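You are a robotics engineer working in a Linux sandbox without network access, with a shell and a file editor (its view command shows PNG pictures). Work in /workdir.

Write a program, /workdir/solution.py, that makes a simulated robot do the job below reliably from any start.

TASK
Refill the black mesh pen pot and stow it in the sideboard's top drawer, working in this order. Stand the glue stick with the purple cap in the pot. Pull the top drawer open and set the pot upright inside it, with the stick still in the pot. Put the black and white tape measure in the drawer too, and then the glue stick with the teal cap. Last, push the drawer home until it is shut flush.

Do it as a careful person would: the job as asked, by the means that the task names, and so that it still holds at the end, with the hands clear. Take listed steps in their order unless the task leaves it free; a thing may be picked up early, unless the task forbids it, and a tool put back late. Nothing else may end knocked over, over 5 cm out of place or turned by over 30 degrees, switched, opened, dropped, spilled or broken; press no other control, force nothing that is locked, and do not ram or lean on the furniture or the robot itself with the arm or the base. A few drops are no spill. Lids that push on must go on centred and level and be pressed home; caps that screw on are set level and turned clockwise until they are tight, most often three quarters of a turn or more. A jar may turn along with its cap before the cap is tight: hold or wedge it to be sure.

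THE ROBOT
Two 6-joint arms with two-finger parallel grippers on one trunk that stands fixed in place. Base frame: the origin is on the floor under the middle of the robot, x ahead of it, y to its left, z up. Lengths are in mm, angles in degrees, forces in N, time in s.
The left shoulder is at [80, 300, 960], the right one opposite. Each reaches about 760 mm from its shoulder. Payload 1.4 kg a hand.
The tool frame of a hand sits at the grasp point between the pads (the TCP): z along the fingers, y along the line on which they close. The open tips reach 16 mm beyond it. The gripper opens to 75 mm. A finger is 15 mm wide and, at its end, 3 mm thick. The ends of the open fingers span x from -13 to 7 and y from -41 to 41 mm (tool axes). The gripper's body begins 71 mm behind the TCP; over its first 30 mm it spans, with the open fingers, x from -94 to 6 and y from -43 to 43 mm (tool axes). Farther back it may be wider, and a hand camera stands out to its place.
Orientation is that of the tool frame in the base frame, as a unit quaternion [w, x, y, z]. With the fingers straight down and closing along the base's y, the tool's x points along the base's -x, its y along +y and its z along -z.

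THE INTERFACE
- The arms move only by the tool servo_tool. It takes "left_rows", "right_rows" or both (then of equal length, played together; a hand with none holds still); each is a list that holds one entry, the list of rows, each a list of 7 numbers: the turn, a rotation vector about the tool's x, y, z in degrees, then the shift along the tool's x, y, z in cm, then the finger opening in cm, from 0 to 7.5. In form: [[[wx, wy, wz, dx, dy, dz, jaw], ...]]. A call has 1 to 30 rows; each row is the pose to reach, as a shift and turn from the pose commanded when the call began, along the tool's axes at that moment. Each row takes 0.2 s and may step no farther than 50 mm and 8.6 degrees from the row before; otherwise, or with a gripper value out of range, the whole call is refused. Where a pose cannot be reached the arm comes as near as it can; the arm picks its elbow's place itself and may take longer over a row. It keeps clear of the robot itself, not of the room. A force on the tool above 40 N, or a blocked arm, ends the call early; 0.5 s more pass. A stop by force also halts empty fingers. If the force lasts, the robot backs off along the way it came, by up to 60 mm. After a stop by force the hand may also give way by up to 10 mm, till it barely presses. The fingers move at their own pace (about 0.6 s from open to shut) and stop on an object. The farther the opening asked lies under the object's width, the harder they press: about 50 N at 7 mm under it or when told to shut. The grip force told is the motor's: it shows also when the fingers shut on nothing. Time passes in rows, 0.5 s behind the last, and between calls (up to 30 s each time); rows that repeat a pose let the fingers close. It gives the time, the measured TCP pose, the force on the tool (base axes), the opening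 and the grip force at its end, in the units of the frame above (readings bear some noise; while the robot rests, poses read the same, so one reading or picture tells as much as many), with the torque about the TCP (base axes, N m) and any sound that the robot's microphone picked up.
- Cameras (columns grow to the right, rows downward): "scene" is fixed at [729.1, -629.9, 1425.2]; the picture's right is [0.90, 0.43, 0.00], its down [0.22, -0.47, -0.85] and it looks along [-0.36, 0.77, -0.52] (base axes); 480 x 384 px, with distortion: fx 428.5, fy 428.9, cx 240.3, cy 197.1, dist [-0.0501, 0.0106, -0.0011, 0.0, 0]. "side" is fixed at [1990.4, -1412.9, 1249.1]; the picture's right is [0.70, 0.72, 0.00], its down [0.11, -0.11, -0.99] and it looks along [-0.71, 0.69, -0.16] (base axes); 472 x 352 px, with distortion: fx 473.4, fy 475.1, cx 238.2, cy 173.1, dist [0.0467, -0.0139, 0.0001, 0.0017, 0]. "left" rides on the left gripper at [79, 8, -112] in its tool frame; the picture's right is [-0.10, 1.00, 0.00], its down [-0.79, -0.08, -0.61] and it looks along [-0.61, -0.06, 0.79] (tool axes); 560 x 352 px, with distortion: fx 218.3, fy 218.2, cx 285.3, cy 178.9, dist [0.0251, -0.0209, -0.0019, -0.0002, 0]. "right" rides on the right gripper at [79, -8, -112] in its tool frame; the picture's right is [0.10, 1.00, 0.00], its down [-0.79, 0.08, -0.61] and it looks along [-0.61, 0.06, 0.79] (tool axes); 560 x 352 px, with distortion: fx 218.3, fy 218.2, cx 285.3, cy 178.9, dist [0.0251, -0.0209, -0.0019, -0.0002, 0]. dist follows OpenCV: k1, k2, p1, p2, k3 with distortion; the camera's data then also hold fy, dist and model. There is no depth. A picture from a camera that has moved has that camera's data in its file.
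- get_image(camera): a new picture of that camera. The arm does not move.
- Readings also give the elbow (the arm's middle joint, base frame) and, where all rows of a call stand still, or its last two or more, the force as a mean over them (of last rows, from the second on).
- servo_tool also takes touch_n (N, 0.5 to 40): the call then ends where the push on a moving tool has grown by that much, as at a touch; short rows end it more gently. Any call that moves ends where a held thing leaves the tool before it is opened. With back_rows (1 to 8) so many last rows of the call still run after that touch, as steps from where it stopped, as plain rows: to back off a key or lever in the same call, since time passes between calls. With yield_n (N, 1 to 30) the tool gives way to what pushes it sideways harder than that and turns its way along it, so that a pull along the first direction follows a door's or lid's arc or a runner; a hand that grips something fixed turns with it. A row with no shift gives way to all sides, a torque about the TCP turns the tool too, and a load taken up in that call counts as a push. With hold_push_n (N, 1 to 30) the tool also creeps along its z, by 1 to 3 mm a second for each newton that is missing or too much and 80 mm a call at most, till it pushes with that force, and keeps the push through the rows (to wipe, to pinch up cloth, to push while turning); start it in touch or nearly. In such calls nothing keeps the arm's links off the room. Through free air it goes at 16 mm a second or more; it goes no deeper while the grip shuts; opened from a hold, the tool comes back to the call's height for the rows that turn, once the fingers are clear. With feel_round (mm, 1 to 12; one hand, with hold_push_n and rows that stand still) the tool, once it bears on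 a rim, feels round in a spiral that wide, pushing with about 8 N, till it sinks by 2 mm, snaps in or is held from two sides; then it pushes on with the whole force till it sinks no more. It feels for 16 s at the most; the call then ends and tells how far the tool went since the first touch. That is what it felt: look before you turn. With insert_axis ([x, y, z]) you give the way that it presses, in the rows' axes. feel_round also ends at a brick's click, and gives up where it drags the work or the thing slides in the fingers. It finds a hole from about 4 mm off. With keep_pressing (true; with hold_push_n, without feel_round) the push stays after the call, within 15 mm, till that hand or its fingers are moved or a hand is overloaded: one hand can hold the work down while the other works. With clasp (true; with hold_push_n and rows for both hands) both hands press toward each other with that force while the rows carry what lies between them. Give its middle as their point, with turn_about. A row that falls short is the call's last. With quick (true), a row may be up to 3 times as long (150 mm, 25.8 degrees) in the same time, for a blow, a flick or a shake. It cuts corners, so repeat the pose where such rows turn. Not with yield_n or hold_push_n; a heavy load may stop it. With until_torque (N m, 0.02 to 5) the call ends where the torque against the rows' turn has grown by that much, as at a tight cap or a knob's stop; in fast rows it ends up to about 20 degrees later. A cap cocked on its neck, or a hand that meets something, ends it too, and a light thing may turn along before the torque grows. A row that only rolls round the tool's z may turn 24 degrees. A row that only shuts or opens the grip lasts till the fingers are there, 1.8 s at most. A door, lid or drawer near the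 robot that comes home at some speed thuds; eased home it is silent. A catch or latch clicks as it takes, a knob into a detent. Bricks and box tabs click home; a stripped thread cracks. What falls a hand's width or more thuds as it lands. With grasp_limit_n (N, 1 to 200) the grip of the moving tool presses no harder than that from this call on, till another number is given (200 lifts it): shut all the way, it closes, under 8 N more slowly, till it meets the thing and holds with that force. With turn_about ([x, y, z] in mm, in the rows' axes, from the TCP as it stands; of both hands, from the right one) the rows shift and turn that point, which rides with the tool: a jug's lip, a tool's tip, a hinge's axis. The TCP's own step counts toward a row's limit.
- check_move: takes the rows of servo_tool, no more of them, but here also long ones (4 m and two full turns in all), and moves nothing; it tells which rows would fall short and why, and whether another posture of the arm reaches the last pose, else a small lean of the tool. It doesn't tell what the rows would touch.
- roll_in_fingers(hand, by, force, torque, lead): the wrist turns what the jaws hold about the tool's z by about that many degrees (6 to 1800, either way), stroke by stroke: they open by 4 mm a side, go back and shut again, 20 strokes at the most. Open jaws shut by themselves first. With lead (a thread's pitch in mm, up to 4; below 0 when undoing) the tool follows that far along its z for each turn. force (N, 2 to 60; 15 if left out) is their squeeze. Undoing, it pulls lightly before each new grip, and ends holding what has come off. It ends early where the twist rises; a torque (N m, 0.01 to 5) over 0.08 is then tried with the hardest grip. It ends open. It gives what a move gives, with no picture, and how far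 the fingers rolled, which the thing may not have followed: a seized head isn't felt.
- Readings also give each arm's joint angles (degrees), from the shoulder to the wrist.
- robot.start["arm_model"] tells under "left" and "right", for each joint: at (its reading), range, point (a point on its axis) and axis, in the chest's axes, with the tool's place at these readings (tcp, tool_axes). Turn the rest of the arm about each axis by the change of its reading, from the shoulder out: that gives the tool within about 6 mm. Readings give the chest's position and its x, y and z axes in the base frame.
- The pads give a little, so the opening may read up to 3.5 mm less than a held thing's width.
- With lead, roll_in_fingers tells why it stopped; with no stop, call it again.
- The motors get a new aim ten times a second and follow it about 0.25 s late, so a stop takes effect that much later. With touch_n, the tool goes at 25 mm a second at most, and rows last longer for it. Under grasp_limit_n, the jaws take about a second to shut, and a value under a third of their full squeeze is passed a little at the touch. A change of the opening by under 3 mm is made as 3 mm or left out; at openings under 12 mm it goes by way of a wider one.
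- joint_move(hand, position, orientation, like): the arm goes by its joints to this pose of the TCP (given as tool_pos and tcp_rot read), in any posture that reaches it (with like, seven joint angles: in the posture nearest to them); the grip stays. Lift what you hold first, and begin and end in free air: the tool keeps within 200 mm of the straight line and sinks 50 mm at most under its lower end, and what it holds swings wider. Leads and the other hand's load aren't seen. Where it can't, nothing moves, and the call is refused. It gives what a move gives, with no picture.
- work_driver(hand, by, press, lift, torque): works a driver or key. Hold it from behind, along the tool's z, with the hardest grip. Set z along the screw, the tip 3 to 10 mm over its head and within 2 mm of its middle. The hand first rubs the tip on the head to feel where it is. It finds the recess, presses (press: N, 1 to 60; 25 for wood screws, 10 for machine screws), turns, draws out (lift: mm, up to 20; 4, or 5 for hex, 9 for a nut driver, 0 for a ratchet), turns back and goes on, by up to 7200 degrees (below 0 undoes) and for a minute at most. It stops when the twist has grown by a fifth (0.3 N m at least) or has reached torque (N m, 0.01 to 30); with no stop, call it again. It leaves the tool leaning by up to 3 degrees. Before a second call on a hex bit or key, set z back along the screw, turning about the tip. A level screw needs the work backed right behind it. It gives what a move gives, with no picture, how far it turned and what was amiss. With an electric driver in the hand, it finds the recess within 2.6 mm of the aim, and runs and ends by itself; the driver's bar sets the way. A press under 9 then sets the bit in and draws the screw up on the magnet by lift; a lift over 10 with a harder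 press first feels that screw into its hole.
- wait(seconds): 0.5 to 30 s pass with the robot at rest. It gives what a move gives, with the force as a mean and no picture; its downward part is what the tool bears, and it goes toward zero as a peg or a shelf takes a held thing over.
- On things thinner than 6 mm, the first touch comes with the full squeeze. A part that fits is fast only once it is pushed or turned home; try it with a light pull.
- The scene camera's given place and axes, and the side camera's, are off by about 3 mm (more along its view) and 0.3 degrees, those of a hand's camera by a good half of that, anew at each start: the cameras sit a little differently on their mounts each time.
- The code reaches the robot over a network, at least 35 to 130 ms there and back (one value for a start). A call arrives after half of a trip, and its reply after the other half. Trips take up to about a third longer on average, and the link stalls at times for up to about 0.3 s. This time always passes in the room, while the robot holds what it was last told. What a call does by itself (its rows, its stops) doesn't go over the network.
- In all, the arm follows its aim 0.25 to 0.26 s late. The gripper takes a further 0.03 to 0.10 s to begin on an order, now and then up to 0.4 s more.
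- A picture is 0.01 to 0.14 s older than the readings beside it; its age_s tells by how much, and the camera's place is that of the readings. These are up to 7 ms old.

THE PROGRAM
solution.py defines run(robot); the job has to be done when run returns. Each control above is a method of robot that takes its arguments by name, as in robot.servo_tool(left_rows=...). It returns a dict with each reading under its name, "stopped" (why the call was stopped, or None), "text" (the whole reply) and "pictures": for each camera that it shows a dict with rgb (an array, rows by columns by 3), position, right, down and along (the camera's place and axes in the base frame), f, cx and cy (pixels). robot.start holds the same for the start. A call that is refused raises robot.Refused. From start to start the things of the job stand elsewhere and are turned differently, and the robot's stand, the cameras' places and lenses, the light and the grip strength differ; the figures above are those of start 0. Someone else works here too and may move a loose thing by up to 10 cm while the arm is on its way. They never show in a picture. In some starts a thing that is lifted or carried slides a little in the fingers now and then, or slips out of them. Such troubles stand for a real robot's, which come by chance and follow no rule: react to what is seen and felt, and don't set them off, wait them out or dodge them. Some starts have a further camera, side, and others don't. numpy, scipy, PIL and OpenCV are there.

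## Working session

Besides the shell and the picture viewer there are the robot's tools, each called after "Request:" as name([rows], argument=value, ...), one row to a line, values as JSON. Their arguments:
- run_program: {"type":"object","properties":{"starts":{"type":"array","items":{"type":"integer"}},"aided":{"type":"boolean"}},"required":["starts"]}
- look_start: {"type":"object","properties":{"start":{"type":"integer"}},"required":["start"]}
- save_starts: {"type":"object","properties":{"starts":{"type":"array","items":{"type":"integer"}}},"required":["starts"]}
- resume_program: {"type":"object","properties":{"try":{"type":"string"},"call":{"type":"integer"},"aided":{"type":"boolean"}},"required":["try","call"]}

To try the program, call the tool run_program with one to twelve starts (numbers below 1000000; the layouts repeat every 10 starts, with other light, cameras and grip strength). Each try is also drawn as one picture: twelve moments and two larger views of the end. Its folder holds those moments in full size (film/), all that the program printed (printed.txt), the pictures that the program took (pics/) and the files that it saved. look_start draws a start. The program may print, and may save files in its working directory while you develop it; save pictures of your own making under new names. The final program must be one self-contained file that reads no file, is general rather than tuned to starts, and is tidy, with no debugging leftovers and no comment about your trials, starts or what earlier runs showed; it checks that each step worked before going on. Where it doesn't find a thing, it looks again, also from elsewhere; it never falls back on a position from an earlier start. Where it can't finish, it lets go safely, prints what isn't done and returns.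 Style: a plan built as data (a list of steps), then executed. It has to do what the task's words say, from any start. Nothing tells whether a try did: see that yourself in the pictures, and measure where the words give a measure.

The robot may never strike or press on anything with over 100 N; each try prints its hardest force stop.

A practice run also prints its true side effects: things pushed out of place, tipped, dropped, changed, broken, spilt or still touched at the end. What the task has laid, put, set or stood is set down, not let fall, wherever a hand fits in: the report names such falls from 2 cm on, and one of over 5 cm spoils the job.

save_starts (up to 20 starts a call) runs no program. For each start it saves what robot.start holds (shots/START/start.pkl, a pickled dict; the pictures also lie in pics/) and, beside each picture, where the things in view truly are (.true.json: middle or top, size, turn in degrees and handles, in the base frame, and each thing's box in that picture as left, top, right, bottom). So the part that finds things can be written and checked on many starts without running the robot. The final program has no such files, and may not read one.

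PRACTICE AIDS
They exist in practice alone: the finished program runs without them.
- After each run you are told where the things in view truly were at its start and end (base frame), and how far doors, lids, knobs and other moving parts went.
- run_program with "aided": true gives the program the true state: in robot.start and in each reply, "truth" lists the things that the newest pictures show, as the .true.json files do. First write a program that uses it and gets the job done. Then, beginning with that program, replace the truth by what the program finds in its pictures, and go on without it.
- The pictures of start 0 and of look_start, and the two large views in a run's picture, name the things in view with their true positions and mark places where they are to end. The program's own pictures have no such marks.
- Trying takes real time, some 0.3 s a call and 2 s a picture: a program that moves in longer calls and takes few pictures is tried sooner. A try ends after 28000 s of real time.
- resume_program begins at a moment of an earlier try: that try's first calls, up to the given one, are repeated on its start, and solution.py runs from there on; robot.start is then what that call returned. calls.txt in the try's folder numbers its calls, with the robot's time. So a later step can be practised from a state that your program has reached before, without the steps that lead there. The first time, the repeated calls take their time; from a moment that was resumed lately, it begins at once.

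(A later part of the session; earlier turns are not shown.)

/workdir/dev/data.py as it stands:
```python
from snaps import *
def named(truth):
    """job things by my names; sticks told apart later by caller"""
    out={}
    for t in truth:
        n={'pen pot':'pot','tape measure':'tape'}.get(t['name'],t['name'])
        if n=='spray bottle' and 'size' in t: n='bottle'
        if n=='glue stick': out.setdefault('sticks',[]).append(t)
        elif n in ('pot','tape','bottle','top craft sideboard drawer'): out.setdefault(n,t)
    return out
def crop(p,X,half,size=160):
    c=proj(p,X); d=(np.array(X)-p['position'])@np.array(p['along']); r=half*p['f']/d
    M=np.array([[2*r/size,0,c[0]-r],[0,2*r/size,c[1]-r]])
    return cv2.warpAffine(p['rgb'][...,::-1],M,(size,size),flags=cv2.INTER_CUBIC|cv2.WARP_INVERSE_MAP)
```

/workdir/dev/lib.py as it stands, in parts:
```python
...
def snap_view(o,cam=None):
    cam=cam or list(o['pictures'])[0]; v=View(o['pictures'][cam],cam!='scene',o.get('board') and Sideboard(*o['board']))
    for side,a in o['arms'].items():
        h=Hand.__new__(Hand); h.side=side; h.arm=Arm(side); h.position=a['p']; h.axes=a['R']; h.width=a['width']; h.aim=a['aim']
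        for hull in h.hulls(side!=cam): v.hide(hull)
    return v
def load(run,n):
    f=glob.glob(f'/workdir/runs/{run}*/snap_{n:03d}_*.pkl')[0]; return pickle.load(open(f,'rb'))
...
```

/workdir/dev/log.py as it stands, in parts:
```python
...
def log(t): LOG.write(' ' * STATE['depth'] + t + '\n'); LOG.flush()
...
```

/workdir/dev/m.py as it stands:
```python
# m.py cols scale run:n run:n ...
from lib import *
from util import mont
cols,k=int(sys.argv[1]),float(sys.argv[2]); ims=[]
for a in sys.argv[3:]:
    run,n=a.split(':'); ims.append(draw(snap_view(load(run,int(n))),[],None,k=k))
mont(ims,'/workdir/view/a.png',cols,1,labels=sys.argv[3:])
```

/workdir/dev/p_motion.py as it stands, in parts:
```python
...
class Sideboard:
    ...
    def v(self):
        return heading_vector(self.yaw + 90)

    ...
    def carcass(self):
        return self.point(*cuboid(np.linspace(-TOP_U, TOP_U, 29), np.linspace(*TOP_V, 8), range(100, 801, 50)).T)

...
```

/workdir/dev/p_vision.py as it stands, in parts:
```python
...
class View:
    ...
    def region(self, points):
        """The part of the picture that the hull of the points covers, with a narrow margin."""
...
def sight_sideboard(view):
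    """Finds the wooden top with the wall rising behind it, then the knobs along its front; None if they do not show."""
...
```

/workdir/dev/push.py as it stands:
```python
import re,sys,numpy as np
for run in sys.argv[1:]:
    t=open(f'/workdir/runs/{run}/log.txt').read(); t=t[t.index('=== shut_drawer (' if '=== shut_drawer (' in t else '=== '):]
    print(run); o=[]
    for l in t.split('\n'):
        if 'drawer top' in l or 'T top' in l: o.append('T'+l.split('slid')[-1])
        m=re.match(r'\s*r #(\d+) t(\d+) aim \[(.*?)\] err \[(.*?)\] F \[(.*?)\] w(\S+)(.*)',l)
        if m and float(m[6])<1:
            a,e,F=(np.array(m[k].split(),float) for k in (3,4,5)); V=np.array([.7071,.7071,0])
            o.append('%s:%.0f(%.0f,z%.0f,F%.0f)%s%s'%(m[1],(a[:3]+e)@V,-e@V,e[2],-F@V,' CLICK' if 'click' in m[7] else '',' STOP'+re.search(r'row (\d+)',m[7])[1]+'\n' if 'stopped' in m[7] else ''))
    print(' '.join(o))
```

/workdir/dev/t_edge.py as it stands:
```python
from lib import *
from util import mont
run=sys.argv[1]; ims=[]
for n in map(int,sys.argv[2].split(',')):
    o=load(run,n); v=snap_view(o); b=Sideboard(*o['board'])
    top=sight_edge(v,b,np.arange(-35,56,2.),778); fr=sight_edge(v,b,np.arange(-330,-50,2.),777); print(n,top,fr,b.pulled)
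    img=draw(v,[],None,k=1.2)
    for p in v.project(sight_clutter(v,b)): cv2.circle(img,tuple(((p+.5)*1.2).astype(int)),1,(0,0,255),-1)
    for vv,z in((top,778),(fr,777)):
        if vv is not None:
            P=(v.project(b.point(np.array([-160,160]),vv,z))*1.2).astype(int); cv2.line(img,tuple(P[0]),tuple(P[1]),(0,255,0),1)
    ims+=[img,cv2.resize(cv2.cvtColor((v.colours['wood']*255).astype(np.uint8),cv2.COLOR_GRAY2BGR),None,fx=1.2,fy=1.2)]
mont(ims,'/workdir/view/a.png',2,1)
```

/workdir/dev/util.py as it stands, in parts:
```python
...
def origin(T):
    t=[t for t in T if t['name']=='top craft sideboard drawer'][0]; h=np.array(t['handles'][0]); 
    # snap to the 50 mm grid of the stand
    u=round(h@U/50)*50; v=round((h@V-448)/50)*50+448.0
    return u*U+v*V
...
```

Request:
run_program(starts=[2,5,6,7,8,9], aided=true)

```text
start 2: the program ran to its end; ended at 289 s after 176 calls; force stops 0; side effects: none; picture: runs/011_start2/film.png
truly, at the start (base frame, mm): glue stick middle [554.0, 366.0, 848.0], turned 100.0 degrees; pen pot middle [485.0, 286.0, 849.0], turned -142.0 degrees; top craft sideboard drawer middle [604.0, 250.0, 630.0], slid to 0.0 (shut 0.0, open 308.0); tape measure middle [362.0, 511.0, 833.0], turned 62.0 degrees; glue stick middle [342.0, 582.0, 848.0], turned -118.0 degrees; sponge middle [375.0, 403.0, 816.0]; spray bottle trigger middle [533.0, 613.0, 1025.0], turned to -0.0 degrees (shut 0.0, open 20.0); spray bottle middle [559.0, 587.0, 935.0], turned -45.0 degrees; tip of the white bud sprig middle [383.0, -719.0, 726.0], turned to -0.0 degrees (shut 0.0, open 30.0)
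truly, at the end (base frame, mm): glue stick middle [652.0, 179.0, 628.0], turned -7.0 degrees; pen pot middle [646.0, 175.0, 624.0], turned 135.0 degrees; top craft sideboard drawer middle [604.0, 250.0, 630.0], slid to -0.0 (shut 0.0, open 308.0); tape measure middle [604.0, 283.0, 609.0], turned -10.0 degrees; glue stick middle [572.0, 224.0, 624.0], turned 164.0 degrees; sponge middle [375.0, 403.0, 816.0]; spray bottle trigger middle [533.0, 613.0, 1025.0], turned to -0.0 degrees (shut 0.0, open 20.0); spray bottle middle [559.0, 587.0, 935.0], turned -45.0 degrees
truly, parts that move: top craft sideboard drawer slides from 0 (shut) to 308 (open) mm: 0 at the start, 0 to 253.9 on the way, -0 at the end; spray bottle trigger turns from 0 (shut) to 20 (open) degrees: -0 at the start, -0 to -0 on the way, -0 at the end; tip of the white bud sprig turns from 0 (shut) to 30 (open) degrees: -0 at the start, -0 to -0 on the way, -0 at the end; hot glue stick slides from 0 (shut) to 29 (open) mm: 0 at the start, 0 to 0 on the way, 0 at the end; glue gun switch slides from 0 (shut) to 10 (open) mm: 0 at the start, 0 to 0 on the way, 0 at the end; glue gun trigger slides from 0 (shut) to 10 (open) mm: -0 at the start, -0 to -0 on the way, -0 at the end; middle craft sideboard drawer slides from 0 (shut) to 308 (open) mm: 0 at the start, 0 to 0 on the way, 0 at the end; craft scale tare button slides from 0 (shut) to 2 (open) mm: -0 at the start, -0 to -0 on the way, -0 at the end

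start 5: the program ran to its end; ended at 294 s after 180 calls; force stops 0; side effects: none; picture: runs/011_start5/film.png
truly, at the start (base frame, mm): glue stick middle [482.0, 421.0, 848.0], turned -102.0 degrees; pen pot middle [527.0, 244.0, 849.0], turned -132.0 degrees; top craft sideboard drawer middle [639.0, 215.0, 630.0], slid to 0.0 (shut 0.0, open 308.0); tape measure middle [396.0, 527.0, 833.0], turned 91.0 degrees; glue stick middle [525.0, 371.0, 848.0], turned 1.0 degrees; sponge middle [410.0, 368.0, 816.0]; spray bottle trigger middle [568.0, 577.0, 1025.0], turned to -0.0 degrees (shut 0.0, open 20.0); spray bottle middle [594.0, 552.0, 935.0], turned -45.0 degrees
truly, at the end (base frame, mm): glue stick middle [628.0, 182.0, 628.0], turned -112.0 degrees; pen pot middle [635.0, 177.0, 624.0], turned -172.0 degrees; top craft sideboard drawer middle [639.0, 215.0, 630.0], slid to -0.0 (shut 0.0, open 308.0); tape measure middle [607.0, 262.0, 609.0], turned -58.0 degrees; glue stick middle [563.0, 232.0, 624.0], turned -30.0 degrees; sponge middle [410.0, 368.0, 816.0]; spray bottle trigger middle [568.0, 577.0, 1025.0], turned to -0.0 degrees (shut 0.0, open 20.0); spray bottle middle [594.0, 552.0, 935.0], turned -45.0 degrees
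truly, parts that move: top craft sideboard drawer slides from 0 (shut) to 308 (open) mm: 0 at the start, 0 to 239.7 on the way, -0 at the end; spray bottle trigger turns from 0 (shut) to 20 (open) degrees: -0 at the start, -0 to -0 on the way, -0 at the end; hot glue stick slides from 0 (shut) to 29 (open) mm: 0 at the start, 0 to 0 on the way, 0 at the end; glue gun switch slides from 0 (shut) to 10 (open) mm: 0 at the start, 0 to 0 on the way, 0 at the end; glue gun trigger slides from 0 (shut) to 10 (open) mm: -0 at the start, -0 to -0 on the way, -0 at the end; middle craft sideboard drawer slides from 0 (shut) to 308 (open) mm: 0 at the start, 0 to 0 on the way, 0 at the end; craft scale tare button slides from 0 (shut) to 2 (open) mm: -0 at the start, -0 to -0 on the way, -0 at the end

start 6: the program ran to its end; ended at 307 s after 182 calls; force stops 0; side effects: none; picture: runs/011_start6/film.png
truly, at the start (base frame, mm): glue stick middle [418.0, 499.0, 848.0], turned 66.0 degrees; pen pot middle [469.0, 291.0, 849.0], turned -142.0 degrees; top craft sideboard drawer middle [604.0, 250.0, 630.0], slid to 0.0 (shut 0.0, open 308.0); tape measure middle [210.0, 543.0, 833.0], turned -162.0 degrees; glue stick middle [377.0, 573.0, 848.0], turned -82.0 degrees; sponge middle [375.0, 403.0, 816.0]; spray bottle trigger middle [533.0, 613.0, 1025.0], turned to -0.0 degrees (shut 0.0, open 20.0); spray bottle middle [559.0, 587.0, 935.0], turned -45.0 degrees
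truly, at the end (base frame, mm): glue stick middle [630.0, 189.0, 628.0], turned 37.0 degrees; pen pot middle [635.0, 183.0, 624.0], turned 170.0 degrees; top craft sideboard drawer middle [604.0, 250.0, 630.0], slid to -0.0 (shut 0.0, open 308.0); tape measure middle [589.0, 273.0, 609.0], turned 119.0 degrees; glue stick middle [533.0, 264.0, 624.0], turned -144.0 degrees; sponge middle [375.0, 403.0, 816.0]; spray bottle trigger middle [533.0, 613.0, 1025.0], turned to -0.0 degrees (shut 0.0, open 20.0); spray bottle middle [559.0, 587.0, 935.0], turned -45.0 degrees; plywood gift tag middle [643.0, 460.0, 801.0], turned -49.0 degrees; hot glue stick middle [635.0, 256.0, 818.0], slid to 0.0 (shut 0.0, open 29.0)
truly, parts that move: top craft sideboard drawer slides from 0 (shut) to 308 (open) mm: 0 at the start, 0 to 248.8 on the way, -0 at the end; spray bottle trigger turns from 0 (shut) to 20 (open) degrees: -0 at the start, -0 to -0 on the way, -0 at the end; hot glue stick slides from 0 (shut) to 29 (open) mm: 0 at the start, 0 to 0 on the way, 0 at the end; glue gun switch slides from 0 (shut) to 10 (open) mm: 0 at the start, 0 to 0 on the way, 0 at the end; glue gun trigger slides from 0 (shut) to 10 (open) mm: -0 at the start, -0 to -0 on the way, -0 at the end; middle craft sideboard drawer slides from 0 (shut) to 308 (open) mm: 0 at the start, 0 to 0 on the way, 0 at the end; craft scale tare button slides from 0 (shut) to 2 (open) mm: -0 at the start, -0 to -0 on the way, -0 at the end; left craft sideboard door turns from 0 (shut) to 108 (open) degrees: 0 at the start, 0 to 0 on the way, 0 at the end

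start 7: the program ran to its end; ended at 364 s after 205 calls; force stops 0; side effects: none; picture: runs/011_start7/film.png
truly, at the start (base frame, mm): glue stick middle [528.0, 493.0, 848.0], turned -143.0 degrees; pen pot middle [602.0, 397.0, 849.0], turned -37.0 degrees; top craft sideboard drawer middle [675.0, 250.0, 630.0], slid to 0.0 (shut 0.0, open 308.0); tape measure middle [274.0, 526.0, 833.0], turned -75.0 degrees; glue stick middle [411.0, 554.0, 848.0], turned 87.0 degrees; sponge middle [445.0, 403.0, 816.0]; spray bottle trigger middle [603.0, 613.0, 1025.0], turned to -0.0 degrees (shut 0.0, open 20.0); spray bottle middle [629.0, 587.0, 935.0], turned -45.0 degrees
truly, at the end (base frame, mm): glue stick middle [709.0, 183.0, 628.0], turned 143.0 degrees; pen pot middle [709.0, 180.0, 624.0], turned -112.0 degrees; top craft sideboard drawer middle [675.0, 250.0, 630.0], slid to -0.0 (shut 0.0, open 308.0); tape measure middle [668.0, 282.0, 609.0], turned 123.0 degrees; glue stick middle [620.0, 249.0, 624.0], turned 16.0 degrees; sponge middle [445.0, 403.0, 816.0]; spray bottle trigger middle [603.0, 613.0, 1025.0], turned to -0.0 degrees (shut 0.0, open 20.0); spray bottle middle [629.0, 587.0, 935.0], turned -45.0 degrees
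truly, parts that move: top craft sideboard drawer slides from 0 (shut) to 308 (open) mm: 0 at the start, 0 to 265.8 on the way, -0 at the end; spray bottle trigger turns from 0 (shut) to 20 (open) degrees: -0 at the start, -0 to -0 on the way, -0 at the end; hot glue stick slides from 0 (shut) to 29 (open) mm: 0 at the start, 0 to 0 on the way, 0 at the end; glue gun switch slides from 0 (shut) to 10 (open) mm: 0 at the start, 0 to 0 on the way, 0 at the end; glue gun trigger slides from 0 (shut) to 10 (open) mm: -0 at the start, -0 to -0 on the way, -0 at the end; middle craft sideboard drawer slides from 0 (shut) to 308 (open) mm: 0 at the start, 0 to 0 on the way, 0 at the end; craft scale tare button slides from 0 (shut) to 2 (open) mm: -0 at the start, -0 to -0 on the way, -0 at the end; left craft sideboard door turns from 0 (shut) to 108 (open) degrees: 0 at the start, 0 to 0 on the way, 0 at the end
push the drawer shut: the right arm was stopped on its way
push the drawer shut: the check failed
push the drawer shut: the check failed

start 8: the program ran to its end; ended at 312 s after 181 calls; force stops 0; side effects: none; picture: runs/011_start8/film.png
truly, at the start (base frame, mm): glue stick middle [450.0, 302.0, 848.0], turned 121.0 degrees; pen pot middle [542.0, 224.0, 849.0], turned 46.0 degrees; top craft sideboard drawer middle [639.0, 215.0, 630.0], slid to 0.0 (shut 0.0, open 308.0); tape measure middle [230.0, 545.0, 833.0], turned -92.0 degrees; glue stick middle [363.0, 474.0, 848.0], turned 101.0 degrees; sponge middle [410.0, 368.0, 816.0]; spray bottle trigger middle [568.0, 577.0, 1025.0], turned to -0.0 degrees (shut 0.0, open 20.0); spray bottle middle [594.0, 552.0, 935.0], turned -45.0 degrees
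truly, at the end (base frame, mm): glue stick middle [668.0, 148.0, 628.0], turned 90.0 degrees; pen pot middle [666.0, 154.0, 624.0], turned -2.0 degrees; top craft sideboard drawer middle [639.0, 215.0, 630.0], slid to -0.0 (shut 0.0, open 308.0); tape measure middle [636.0, 248.0, 609.0], turned 122.0 degrees; glue stick middle [592.0, 197.0, 624.0], turned 52.0 degrees; sponge middle [410.0, 368.0, 816.0]; spray bottle trigger middle [568.0, 577.0, 1025.0], turned to -0.0 degrees (shut 0.0, open 20.0); spray bottle middle [594.0, 552.0, 935.0], turned -45.0 degrees
truly, parts that move: top craft sideboard drawer slides from 0 (shut) to 308 (open) mm: 0 at the start, 0 to 258.2 on the way, -0 at the end; spray bottle trigger turns from 0 (shut) to 20 (open) degrees: -0 at the start, -0 to -0 on the way, -0 at the end; hot glue stick slides from 0 (shut) to 29 (open) mm: 0 at the start, 0 to 0 on the way, 0 at the end; glue gun switch slides from 0 (shut) to 10 (open) mm: 0 at the start, 0 to 0 on the way, 0 at the end; glue gun trigger slides from 0 (shut) to 10 (open) mm: -0 at the start, -0 to -0 on the way, -0 at the end; middle craft sideboard drawer slides from 0 (shut) to 308 (open) mm: 0 at the start, 0 to 0 on the way, 0 at the end; craft scale tare button slides from 0 (shut) to 2 (open) mm: -0 at the start, -0 to -0 on the way, -0 at the end; left craft sideboard door turns from 0 (shut) to 108 (open) degrees: 0 at the start, 0 to 0 on the way, 0 at the end

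start 9: the program ran to its end; ended at 189 s after 122 calls; force stops 1, the hardest at 42 N; side effects: none; picture: runs/011_start9/film.png
truly, at the start (base frame, mm): glue stick middle [440.0, 457.0, 848.0], turned -62.0 degrees; pen pot middle [563.0, 206.0, 849.0], turned 41.0 degrees; top craft sideboard drawer middle [675.0, 180.0, 630.0], slid to 0.0 (shut 0.0, open 308.0); tape measure middle [277.0, 507.0, 833.0], turned 55.0 degrees; glue stick middle [366.0, 469.0, 848.0], turned -103.0 degrees; sponge middle [445.0, 332.0, 816.0]; spray bottle trigger middle [603.0, 542.0, 1025.0], turned to -0.0 degrees (shut 0.0, open 20.0); spray bottle middle [629.0, 516.0, 935.0], turned -45.0 degrees
truly, at the end (base frame, mm): glue stick middle [453.0, -10.0, 628.0], turned -113.0 degrees; pen pot middle [455.0, -14.0, 624.0], turned 12.0 degrees; top craft sideboard drawer middle [457.0, -38.0, 630.0], slid to 308.0 (shut 0.0, open 308.0); top craft sideboard drawer inside top [497.0, 2.0, 576.0], turned -45.0 degrees; tape measure middle [277.0, 507.0, 833.0], turned 55.0 degrees; glue stick middle [366.0, 469.0, 848.0], turned -103.0 degrees; sponge middle [445.0, 332.0, 816.0]; spray bottle trigger middle [603.0, 542.0, 1025.0], turned to -0.0 degrees (shut 0.0, open 20.0); spray bottle middle [629.0, 516.0, 935.0], turned -45.0 degrees
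truly, parts that move: top craft sideboard drawer slides from 0 (shut) to 308 (open) mm: 0 at the start, 0 to 308 on the way, 308 at the end; spray bottle trigger turns from 0 (shut) to 20 (open) degrees: -0 at the start, -0 to -0 on the way, -0 at the end; hot glue stick slides from 0 (shut) to 29 (open) mm: 0 at the start, 0 to 0 on the way, 0 at the end; glue gun switch slides from 0 (shut) to 10 (open) mm: 0 at the start, 0 to 0 on the way, 0 at the end; glue gun trigger slides from 0 (shut) to 10 (open) mm: -0 at the start, -0 to -0 on the way, -0 at the end; middle craft sideboard drawer slides from 0 (shut) to 308 (open) mm: 0 at the start, 0 to 0 on the way, 0 at the end
pull the top drawer open: the check failed
put the tape measure in the drawer: the left arm was stopped on its way
put the tape measure in the drawer: the left arm was stopped on its way
put the tape measure in the drawer: the left arm was stopped on its way
put the tape measure in the drawer: the left arm was stopped on its way
Not done: put the tape measure in the drawer; put the teal glue stick in the drawer; push the drawer shut; take the hands clear
```

```bash
cd /workdir/runs; f(){ grep -av '^ *T \|===.*->' 011_start$1/log.txt | sed -n "/$2/,\$p" | head -$3 | cut -c1-$4; echo ------; }; f 7 '=== shut_drawer (' 6 140; python3 ../dev/push.py 011_start7 011_start5; grep -a -B3 -A2 'TROUBLE' 011_start7/log.txt | cut -c1-140;  grep -av '^ *T ' 011_start9/log.txt | sed -n '/w3[3-6]/,$p' | sed -n '/spot_knob/,$p' | grep -a -A32 -m1 ' w3[3-6]' | cut -c1-140; grep -a -B8 -m1 TROUBLE 011_start9/log.txt | cut -c1-140
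```

```text
=== shut_drawer ()
> travel (left,[270.0 390.0 1040.0 20.0 20.0 0.0])
 l #164 t266 aim [270.0 390.0 1040.0 20.0 20.0 0.0] err [1.2 0.7 -4.1] F [-0.9 -1.4 -3.3] w74.9  
> travel (right,[382.8 -121.4 700.0 144.9 0.0 -55.0])
 r #166 t273 aim [382.8 -121.4 700.0 144.9 0.0 -55.0] err [-8.1 -23.1 30.0] F [-0.3 -0.5 -0.1] w0.0  stopped in row 14 (right hand): the arm
 !! TROUBLE the right arm was stopped on its way
------
011_start7
166:163(22,z30,F1) STOP14
 167:187(-2,z1,F-2) 168:260(24,z-20,F10) 169:346(39,z-36,F15) 170:450(34,z-37,F21) 171:472(32,z-37,F19) 172:476(32,z-36,F18) 173:481(31,z-36,F17) 174:485(31,z-36,F19) 175:490(30,z-36,F18) 176:493(31,z-36,F19) 177:499(29,z-36,F19) 178:503(29,z-36,F16) 179:506(30,z-36,F17) 180:512(28,z-37,F15) 181:518(26,z-37,F-0) 182:494(-22,z24,F7) 184:467(-16,z24,F5) 185:471(-16,z29,F4) 186:476(-18,z32,F4) 187:427(5,z-17,F-1) 188:424(7,z-16,F1) 189:476(1,z-2,F4) 190:481(-0,z-1,F4) 191:486(-1,z-1,F5) 192:490(-1,z-2,F4) 193:493(0,z-1,F4) 194:497(0,z-1,F4) 195:501(0,z-2,F5) 196:505(0,z-2,F6) 197:510(-0,z-2,F10) 198:510(3,z-3,F14) 199:514(3,z-4,F15) 200:518(4,z-4,F21) CLICK 201:518(6,z-4,F26) 202:467(5,z-22,F-4)
011_start5
161:155(-0,z0,F0) 162:237(17,z0,F14) 163:334(20,z-0,F15) 164:411(20,z0,F16) 165:416(19,z0,F16) 166:420(20,z0,F16) 167:423(20,z0,F17) 168:429(19,z0,F14) 169:432(20,z1,F17) 170:436(19,z0,F18) 171:441(18,z0,F16) 172:445(18,z0,F18) 173:448(19,z0,F20) 174:453(18,z0,F19) 175:458(17,z0,F14) 176:461(19,z0,F22) CLICK 177:412(4,z-9,F-4)
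 l #164 t266 aim [270.0 390.0 1040.0 20.0 20.0 0.0] err [1.2 0.7 -4.1] F [-0.9 -1.4 -3.3] w74.9  
> travel (right,[382.8 -121.4 700.0 144.9 0.0 -55.0])
 r #166 t273 aim [382.8 -121.4 700.0 144.9 0.0 -55.0] err [-8.1 -23.1 30.0] F [-0.3 -0.5 -0.1] w0.0  stopped in row 14 (right hand): the arm
 !! TROUBLE the right arm was stopped on its way
=== shut_drawer ()
> travel (right,[382.8 -121.4 700.0 144.9 0.0 -55.0])
r #57 t78 aim [561.7 73.3 651.7 44.9 57.0 0.0] err [2.6 -1.2 5.8] F [-4.1 -3.8 3.7] w34.2  
r #58 t82 aim [374.0 -113.8 651.7 44.9 57.0 0.0] err [15.5 8.1 3.0] F [10.6 7.8 -1.4] w34.2  
r #59 t84 aim [381.1 -106.7 651.7 44.9 57.0 0.0] err [8.3 2.2 3.1] F [2.4 0.5 0.1] w34.2  
r #60 t86 aim [381.1 -106.7 651.7 44.9 57.0 0.0] err [1.6 -0.5 0.1] F [-0.9 1.4 -2.1] w70.2  
r #61 t88 aim [371.1 -116.6 701.7 44.9 57.0 0.0] err [-0.3 0.4 -2.8] F [-0.7 0.9 -3.3] w70.2  
> travel (right,[270.0 -390.0 1040.0 -20.0 20.0 0.0])
 r #62 t92 aim [270.0 -390.0 1040.0 -20.0 20.0 0.0] err [-0.6 0.3 -1.2] F [-1.3 1.5 -3.2] w70.2  
=== open_drawer -> None board ([569.7 65.0 0.0],-45.1,248.5)
=== drawer_open ()
> travel (right,[270.0 -390.0 1040.0 -20.0 20.0 0.0])
> travel (left,[452.6 25.7 900.0 -34.9 5.0 0.0])
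 l #63 t96 aim [452.6 25.7 900.0 -34.9 5.0 0.0] err [0.7 1.7 4.2] F [-3.2 2.5 0.1] w75.0  
snap 14 left
edge 1.0
edge -150.0
=== drawer_open -> False board ([563.4 58.6 0.0],-45.1,163.0)
=== open_drawer ()
> travel (left,[270.0 390.0 1040.0 20.0 20.0 0.0])
 l #65 t100 aim [270.0 390.0 1040.0 20.0 20.0 0.0] err [0.4 0.0 -2.4] F [-0.3 0.1 -3.0] w75.0  
> travel (right,[387.7 -116.5 660.0 54.9 57.0 36.0])
 r #66 t105 aim [387.7 -116.5 660.0 54.9 57.0 36.0] err [2.7 -0.2 2.5] F [-1.4 0.3 3.9] w62.4  
r #67 t106 aim [387.7 -116.5 660.0 54.9 57.0 36.0] err [2.8 -0.2 2.5] F [-0.2 1.1 2.6] w62.4  
r #68 t107 aim [385.0 -116.2 657.5 54.9 57.0 36.0] err [4.7 -0.1 3.0] F [0.8 -0.7 2.7] w62.4  
 snap 15 right
< spot_knob ([447.9 -56.5 660.0],knob,(42,20,42),0.4) [393.3 -101.1 655.7] raw S([393.3 -101.1 655.7] yaw-44 tilt3 q0.94)
r #70 t109 aim [333.1 -161.1 655.7 54.9 57.0 36.0] err [-0.7 -0.6 -2.8] F [0.7 0.7 -2.0] w62.4  
r #71 t110 aim [333.7 -160.6 658.5 54.9 57.0 36.0] err [-1.4 -1.0 -3.4] F [0.6 1.5 -3.8] w62.4  
 snap 16 right
< spot_knob ([393.3 -101.1 655.7],knob,(42,20,42),0.4) [392.4 -99.5 655.6] raw S([392.4 -99.5 655.6] yaw-45 tilt0 q0.91)
r #73 t112 aim [365.5 -126.3 655.6 54.9 57.0 36.0] err [1.2 -0.7 3.8] F [0.2 -1.1 2.2] w62.4  
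r #74 t113 aim [364.4 -125.6 651.8 54.9 57.0 36.0] err [0.2 -1.1 3.1] F [0.0 -1.3 2.5] w62.4  
 snap 17 right
< spot_knob ([392.4 -99.5 655.6],knob,(18,0,18),0.4) [392.6 -98.6 655.5] raw S([392.6 -98.6 655.5] yaw-45 tilt3 q0.90)
< spot (pot,.,50) True S([445.8 -8.3 584.7] yaw137 tilt0 q0.63) raw S([447.6 -9.7 584.8] yaw137 tilt0 q0.63) droop [0.5 2.4 -0.4]
< spot_stick_in_pot (.) True [7.5 -11.4 0.0] raw S([456.1 -16.2 578.5] yaw-0 tilt3 q0.48)
=== stowed -> True board ([541.4 36.7 0.0],-45.1,203.0)
=== stow (tape,(-40,185))
> pick (tape,.)
 < plan_grasp (tape,.) (tape,53.2,35,0,46.0) 
 > travel (left,[199.2 409.8 949.7 53.2 35.0 0.0])
  l #119 t185 aim [199.2 409.8 949.7 53.2 35.0 0.0] err [27.1 -36.2 -4.8] F [0.9 -0.6 2.3] w71.7   RESYNC
  !! TROUBLE the left arm was stopped on its way
```

View /workdir/runs/011_start9/film.png

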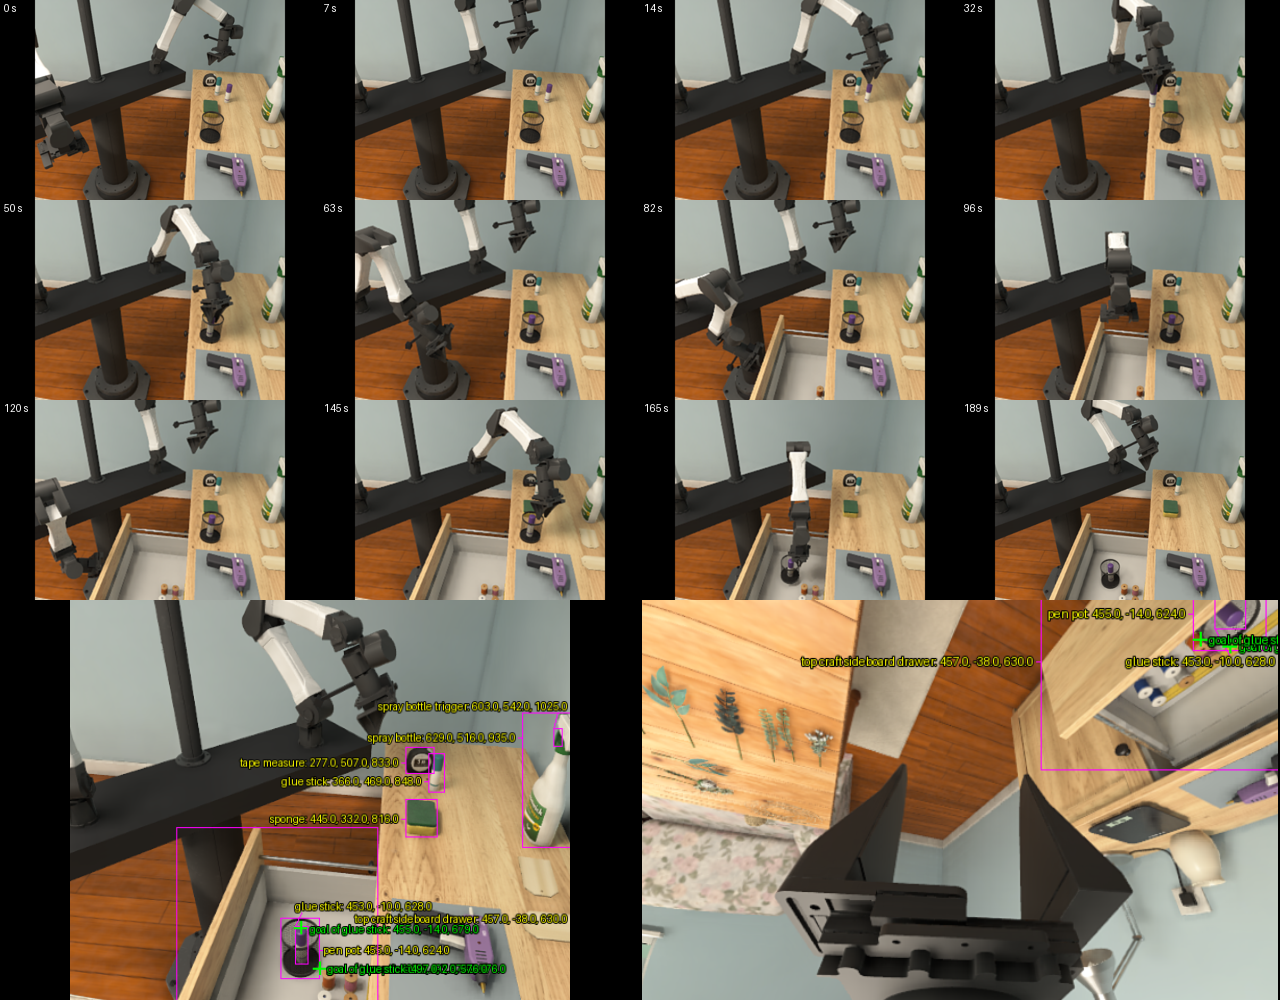

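```bash
cd /workdir/dev; grep -a 'stopped in row 14' ../runs/011_start7/log.txt | cut -c90-; for s in 2 5 6 7 8; do grep -a -A4 -m1 '=== shut_drawer (' ../runs/011_start$s/log.txt | grep -a 'travel (right'; python3 push.py 011_start$s | tail -n +2 | tr '\n' ' ' | cut -c1-100; echo; done; grep -a -h '^edge\|=== open_drawer ->' ../runs/01[01]*/log.txt | sed 's/=== open_drawer -> None board .*,/\n/' | tr '\n' ' '; python3 t_edge.py 011_start9 14
```

```text
-0.1] w0.0  stopped in row 14 (right hand): the arm was blocked (forearm on the robot's body); the commanded pose is now t RESYNC
> travel (right,[369.7 -136.5 700.0 -34.8 0.0 60.0])
160:165(0,z2,F1) 161:238(27,z-15,F12) 162:332(32,z-22,F16) 163:436(29,z-22,F21) 164:441(28,z-22,F17)

> travel (right,[354.5 -136.6 700.0 -25.1 0.0 70.0])
161:155(-0,z0,F0) 162:237(17,z0,F14) 163:334(20,z-0,F15) 164:411(20,z0,F16) 165:416(19,z0,F16) 166:4

> travel (right,[359.2 -136.5 700.0 -25.3 0.0 70.0])
161:158(-1,z2,F1) 162:237(21,z-2,F13) 163:335(23,z-2,F15) 164:424(21,z0,F19) 165:428(21,z0,F17) 166:

> travel (right,[382.8 -121.4 700.0 144.9 0.0 -55.0])
166:163(22,z30,F1) STOP14  167:187(-2,z1,F-2) 168:260(24,z-20,F10) 169:346(39,z-36,F15) 170:450(34,z

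> travel (right,[365.2 -140.4 700.0 -34.4 0.0 60.0])
159:159(0,z-0,F0) 160:233(26,z-15,F12) 161:326(33,z-23,F15) 162:430(29,z-22,F18) 163:434(29,z-23,F17

 257.9) edge 23.0 edge -218.0  255.5) edge 19.0 edge -220.0  260.8) edge 17.0 edge -228.0  251.5) edge 15.0 edge -240.0  250.2) edge -17.0 edge -248.0  257.7) edge 23.0 edge -222.0  243.8) edge -17.0 edge -242.0  251.7) edge 11.0 edge -222.0  270.7) edge 1.0 edge -252.0  263.8) edge 21.0 edge -224.0  248.5) edge 1.0 edge -150.0  231.7) edge -21.0 edge -212.0 14 5.0 -148.0 248.54594960618624
```

View /workdir/view/a.png

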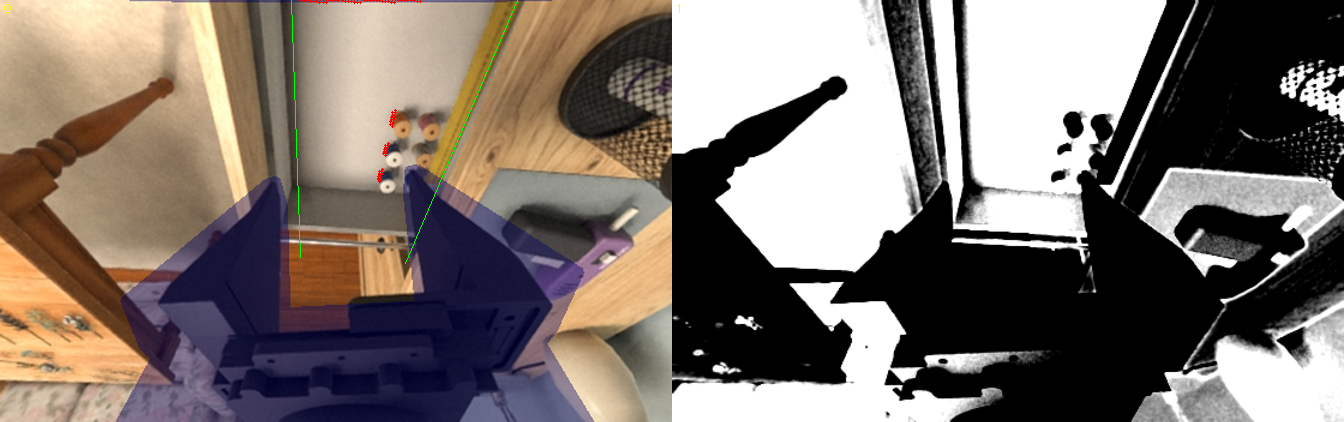

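```bash
cd /workdir/dev; cat > t1.py <<'E'
from lib import *
def tints(rgb,region,radii):
    logs = np.log(rgb + 6.0); level = logs.mean(-1)
    tint = cv2.GaussianBlur(logs[..., [0, 2]] - logs[..., [1]], (0, 0), 0.6)
    wood = usual = np.array([0.13, -0.24], np.float32)
    for radius in radii:
        like = (np.linalg.norm(tint - wood, axis=-1) < radius) & (level > 4.0)&region
        wood = np.median(tint[like], 0) if like.sum() > 1000 else usual
    return np.r_[wood,np.median(level[like]) if like.any() else 0]
for run in sorted(glob.glob('/workdir/runs/01[01]*')):
    R={}
    for f in sorted(glob.glob(run+'/snap*'))[1:]:
        o=pickle.load(open(f,'rb')); v=snap_view(o); b=Sideboard(*o['board']); C=b.carcass()
        top=v.region(C[C[:,2]>790])&v.seen; reg=top if v.origin[2]>900 else v.region(C)&v.seen
        R.setdefault(f.split('_')[-2],[]).append((int(f.split('snap_')[1][:3]),tints(v.rgb,reg,(.22,.16,.12,.1,.08)),reg.sum()))
    s=run[-10:]
    for c,L in R.items():
        m=np.median([t for n,t,a in L],0); s+=' %s %.2f,%.2f,%.1f'%(c[0],*m)+''.join(' [%d: %.2f,%.2f,%.1f n%d]'%(n,*t,a) for n,t,a in L if np.linalg.norm((t-m)*[1,1,.2])>.06)
    print(s)
E
python3 t1.py
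```

```text
010_start1 s 0.20,-0.25,5.0 l 0.15,-0.22,5.0 r 0.18,-0.24,5.1
010_start2 s 0.17,-0.30,4.9 l 0.10,-0.25,5.0 r 0.13,-0.31,4.8
010_start3 s 0.10,-0.26,4.8 l 0.17,-0.29,4.8 r 0.21,-0.33,4.8
010_start4 s 0.13,-0.24,5.1 l 0.13,-0.22,5.0 r 0.15,-0.24,4.9
010_start5 s 0.17,-0.28,5.1 l 0.17,-0.29,5.0 r 0.21,-0.31,4.9
011_start2 s 0.17,-0.30,4.9 l 0.11,-0.25,5.0 r 0.13,-0.30,4.8
011_start5 s 0.17,-0.28,5.1 l 0.17,-0.29,4.9 r 0.21,-0.31,4.9Traceback (most recent call last):
  File "/workdir/dev/t1.py", line 13, in <module>
    o=pickle.load(open(f,'rb')); v=snap_view(o); b=Sideboard(*o['board']); C=b.carcass()
                                                   ~~~~~~~~~^^^^^^^^^^^^^
TypeError: lib.Sideboard() argument after * must be an iterable, not NoneType
```

```bash
cd /workdir/dev; head -12 ../runs/011_start6/log.txt | grep -v ' T ' | cut -c1-150; sed -i "s/o=pickle.load(open(f,'rb')); v=snap_view(o); b/o=pickle.load(open(f,'rb'))\n        if not o['board']: continue\n        v=snap_view(o); b/; s/01\[01\]\*/011_start[6-9]/" t1.py; python3 t1.py; python3 m.py 2 1.2 011_start6:1 011_start6:2
```

```text
=== find_sideboard ()
l #1 t3 aim [270.0 390.0 1040.0 20.0 20.0 0.0] err [0.2 -0.6 0.2] F [0.9 1.6 1.4] w75.0  
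r #2 t6 aim [270.0 -390.0 1040.0 -20.0 20.0 0.0] err [0.5 -0.5 0.4] F [4.2 -1.5 4.3] w75.0  
snap 1 scene
snap 2 right
011_start6 s 0.10,-0.21,4.8 l 0.10,-0.19,4.9 r 0.16,-0.29,5.0
011_start7 s 0.14,-0.23,4.8 l 0.11,-0.21,4.9 r 0.17,-0.28,4.8
011_start8 s 0.19,-0.35,4.9 l 0.19,-0.32,4.9 r 0.19,-0.34,4.8
011_start9 s 0.19,-0.35,5.1 l 0.22,-0.36,5.0 r 0.21,-0.40,4.9
```

View /workdir/view/a.png

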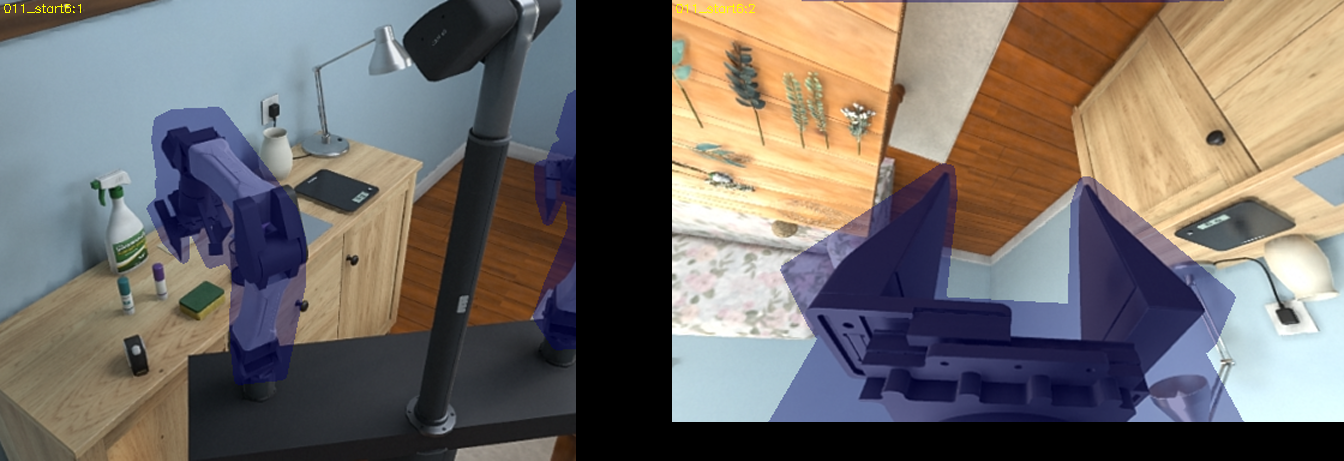

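```bash
cd /workdir/dev; grep -a -m2 '=== find_' ../runs/011_start6/log.txt | tail -1; cat > t2.py <<'E'
from lib import *
import lib
_s=search
def s2(*a,**k):
    global Q; r=_s(*a,**k); Q=r and (r.position,round(r.quality,2)); return r
lib.search=s2
for f in sorted(glob.glob('/workdir/runs/011*/snap_001*'))+glob.glob('/workdir/runs/011_start6/snap_002*'):
    b=sight_sideboard(snap_view(pickle.load(open(f,'rb')))); print(f[14:34],b and (b.origin,round(b.yaw,1)),Q)
E
python3 t2.py
```

```text
=== find_sideboard -> None board ([483.2 140.6 0.0],-45.3,0.0)
011_start2/snap_001_ (array([491.1, 141.8,   0. ]), np.float64(-44.8)) (array([491.1, 141.8, 659.7]), np.float64(0.57))
011_start5/snap_001_ (array([530.1, 116.3,   0. ]), np.float64(-45.1)) (array([530.1, 116.3, 659.6]), np.float64(0.69))
011_start6/snap_001_ None (array([146.3, 439.4, 660. ]), np.float64(0.27))
011_start7/snap_001_ (array([565.8, 138.3,   0. ]), np.float64(-45.1)) (array([565.8, 138.3, 659.8]), np.float64(0.55))
011_start8/snap_001_ (array([525.2, 101.8,   0. ]), np.float64(-44.4)) (array([525.2, 101.8, 659.8]), np.float64(0.55))
011_start9/snap_001_ (array([569.7,  65. ,   0. ]), np.float64(-45.1)) (array([569.7,  65. , 659.9]), np.float64(0.42))
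011_start6/snap_002_ None (array([ 308.6, -366.7,  660. ]), np.float64(0.18))
```

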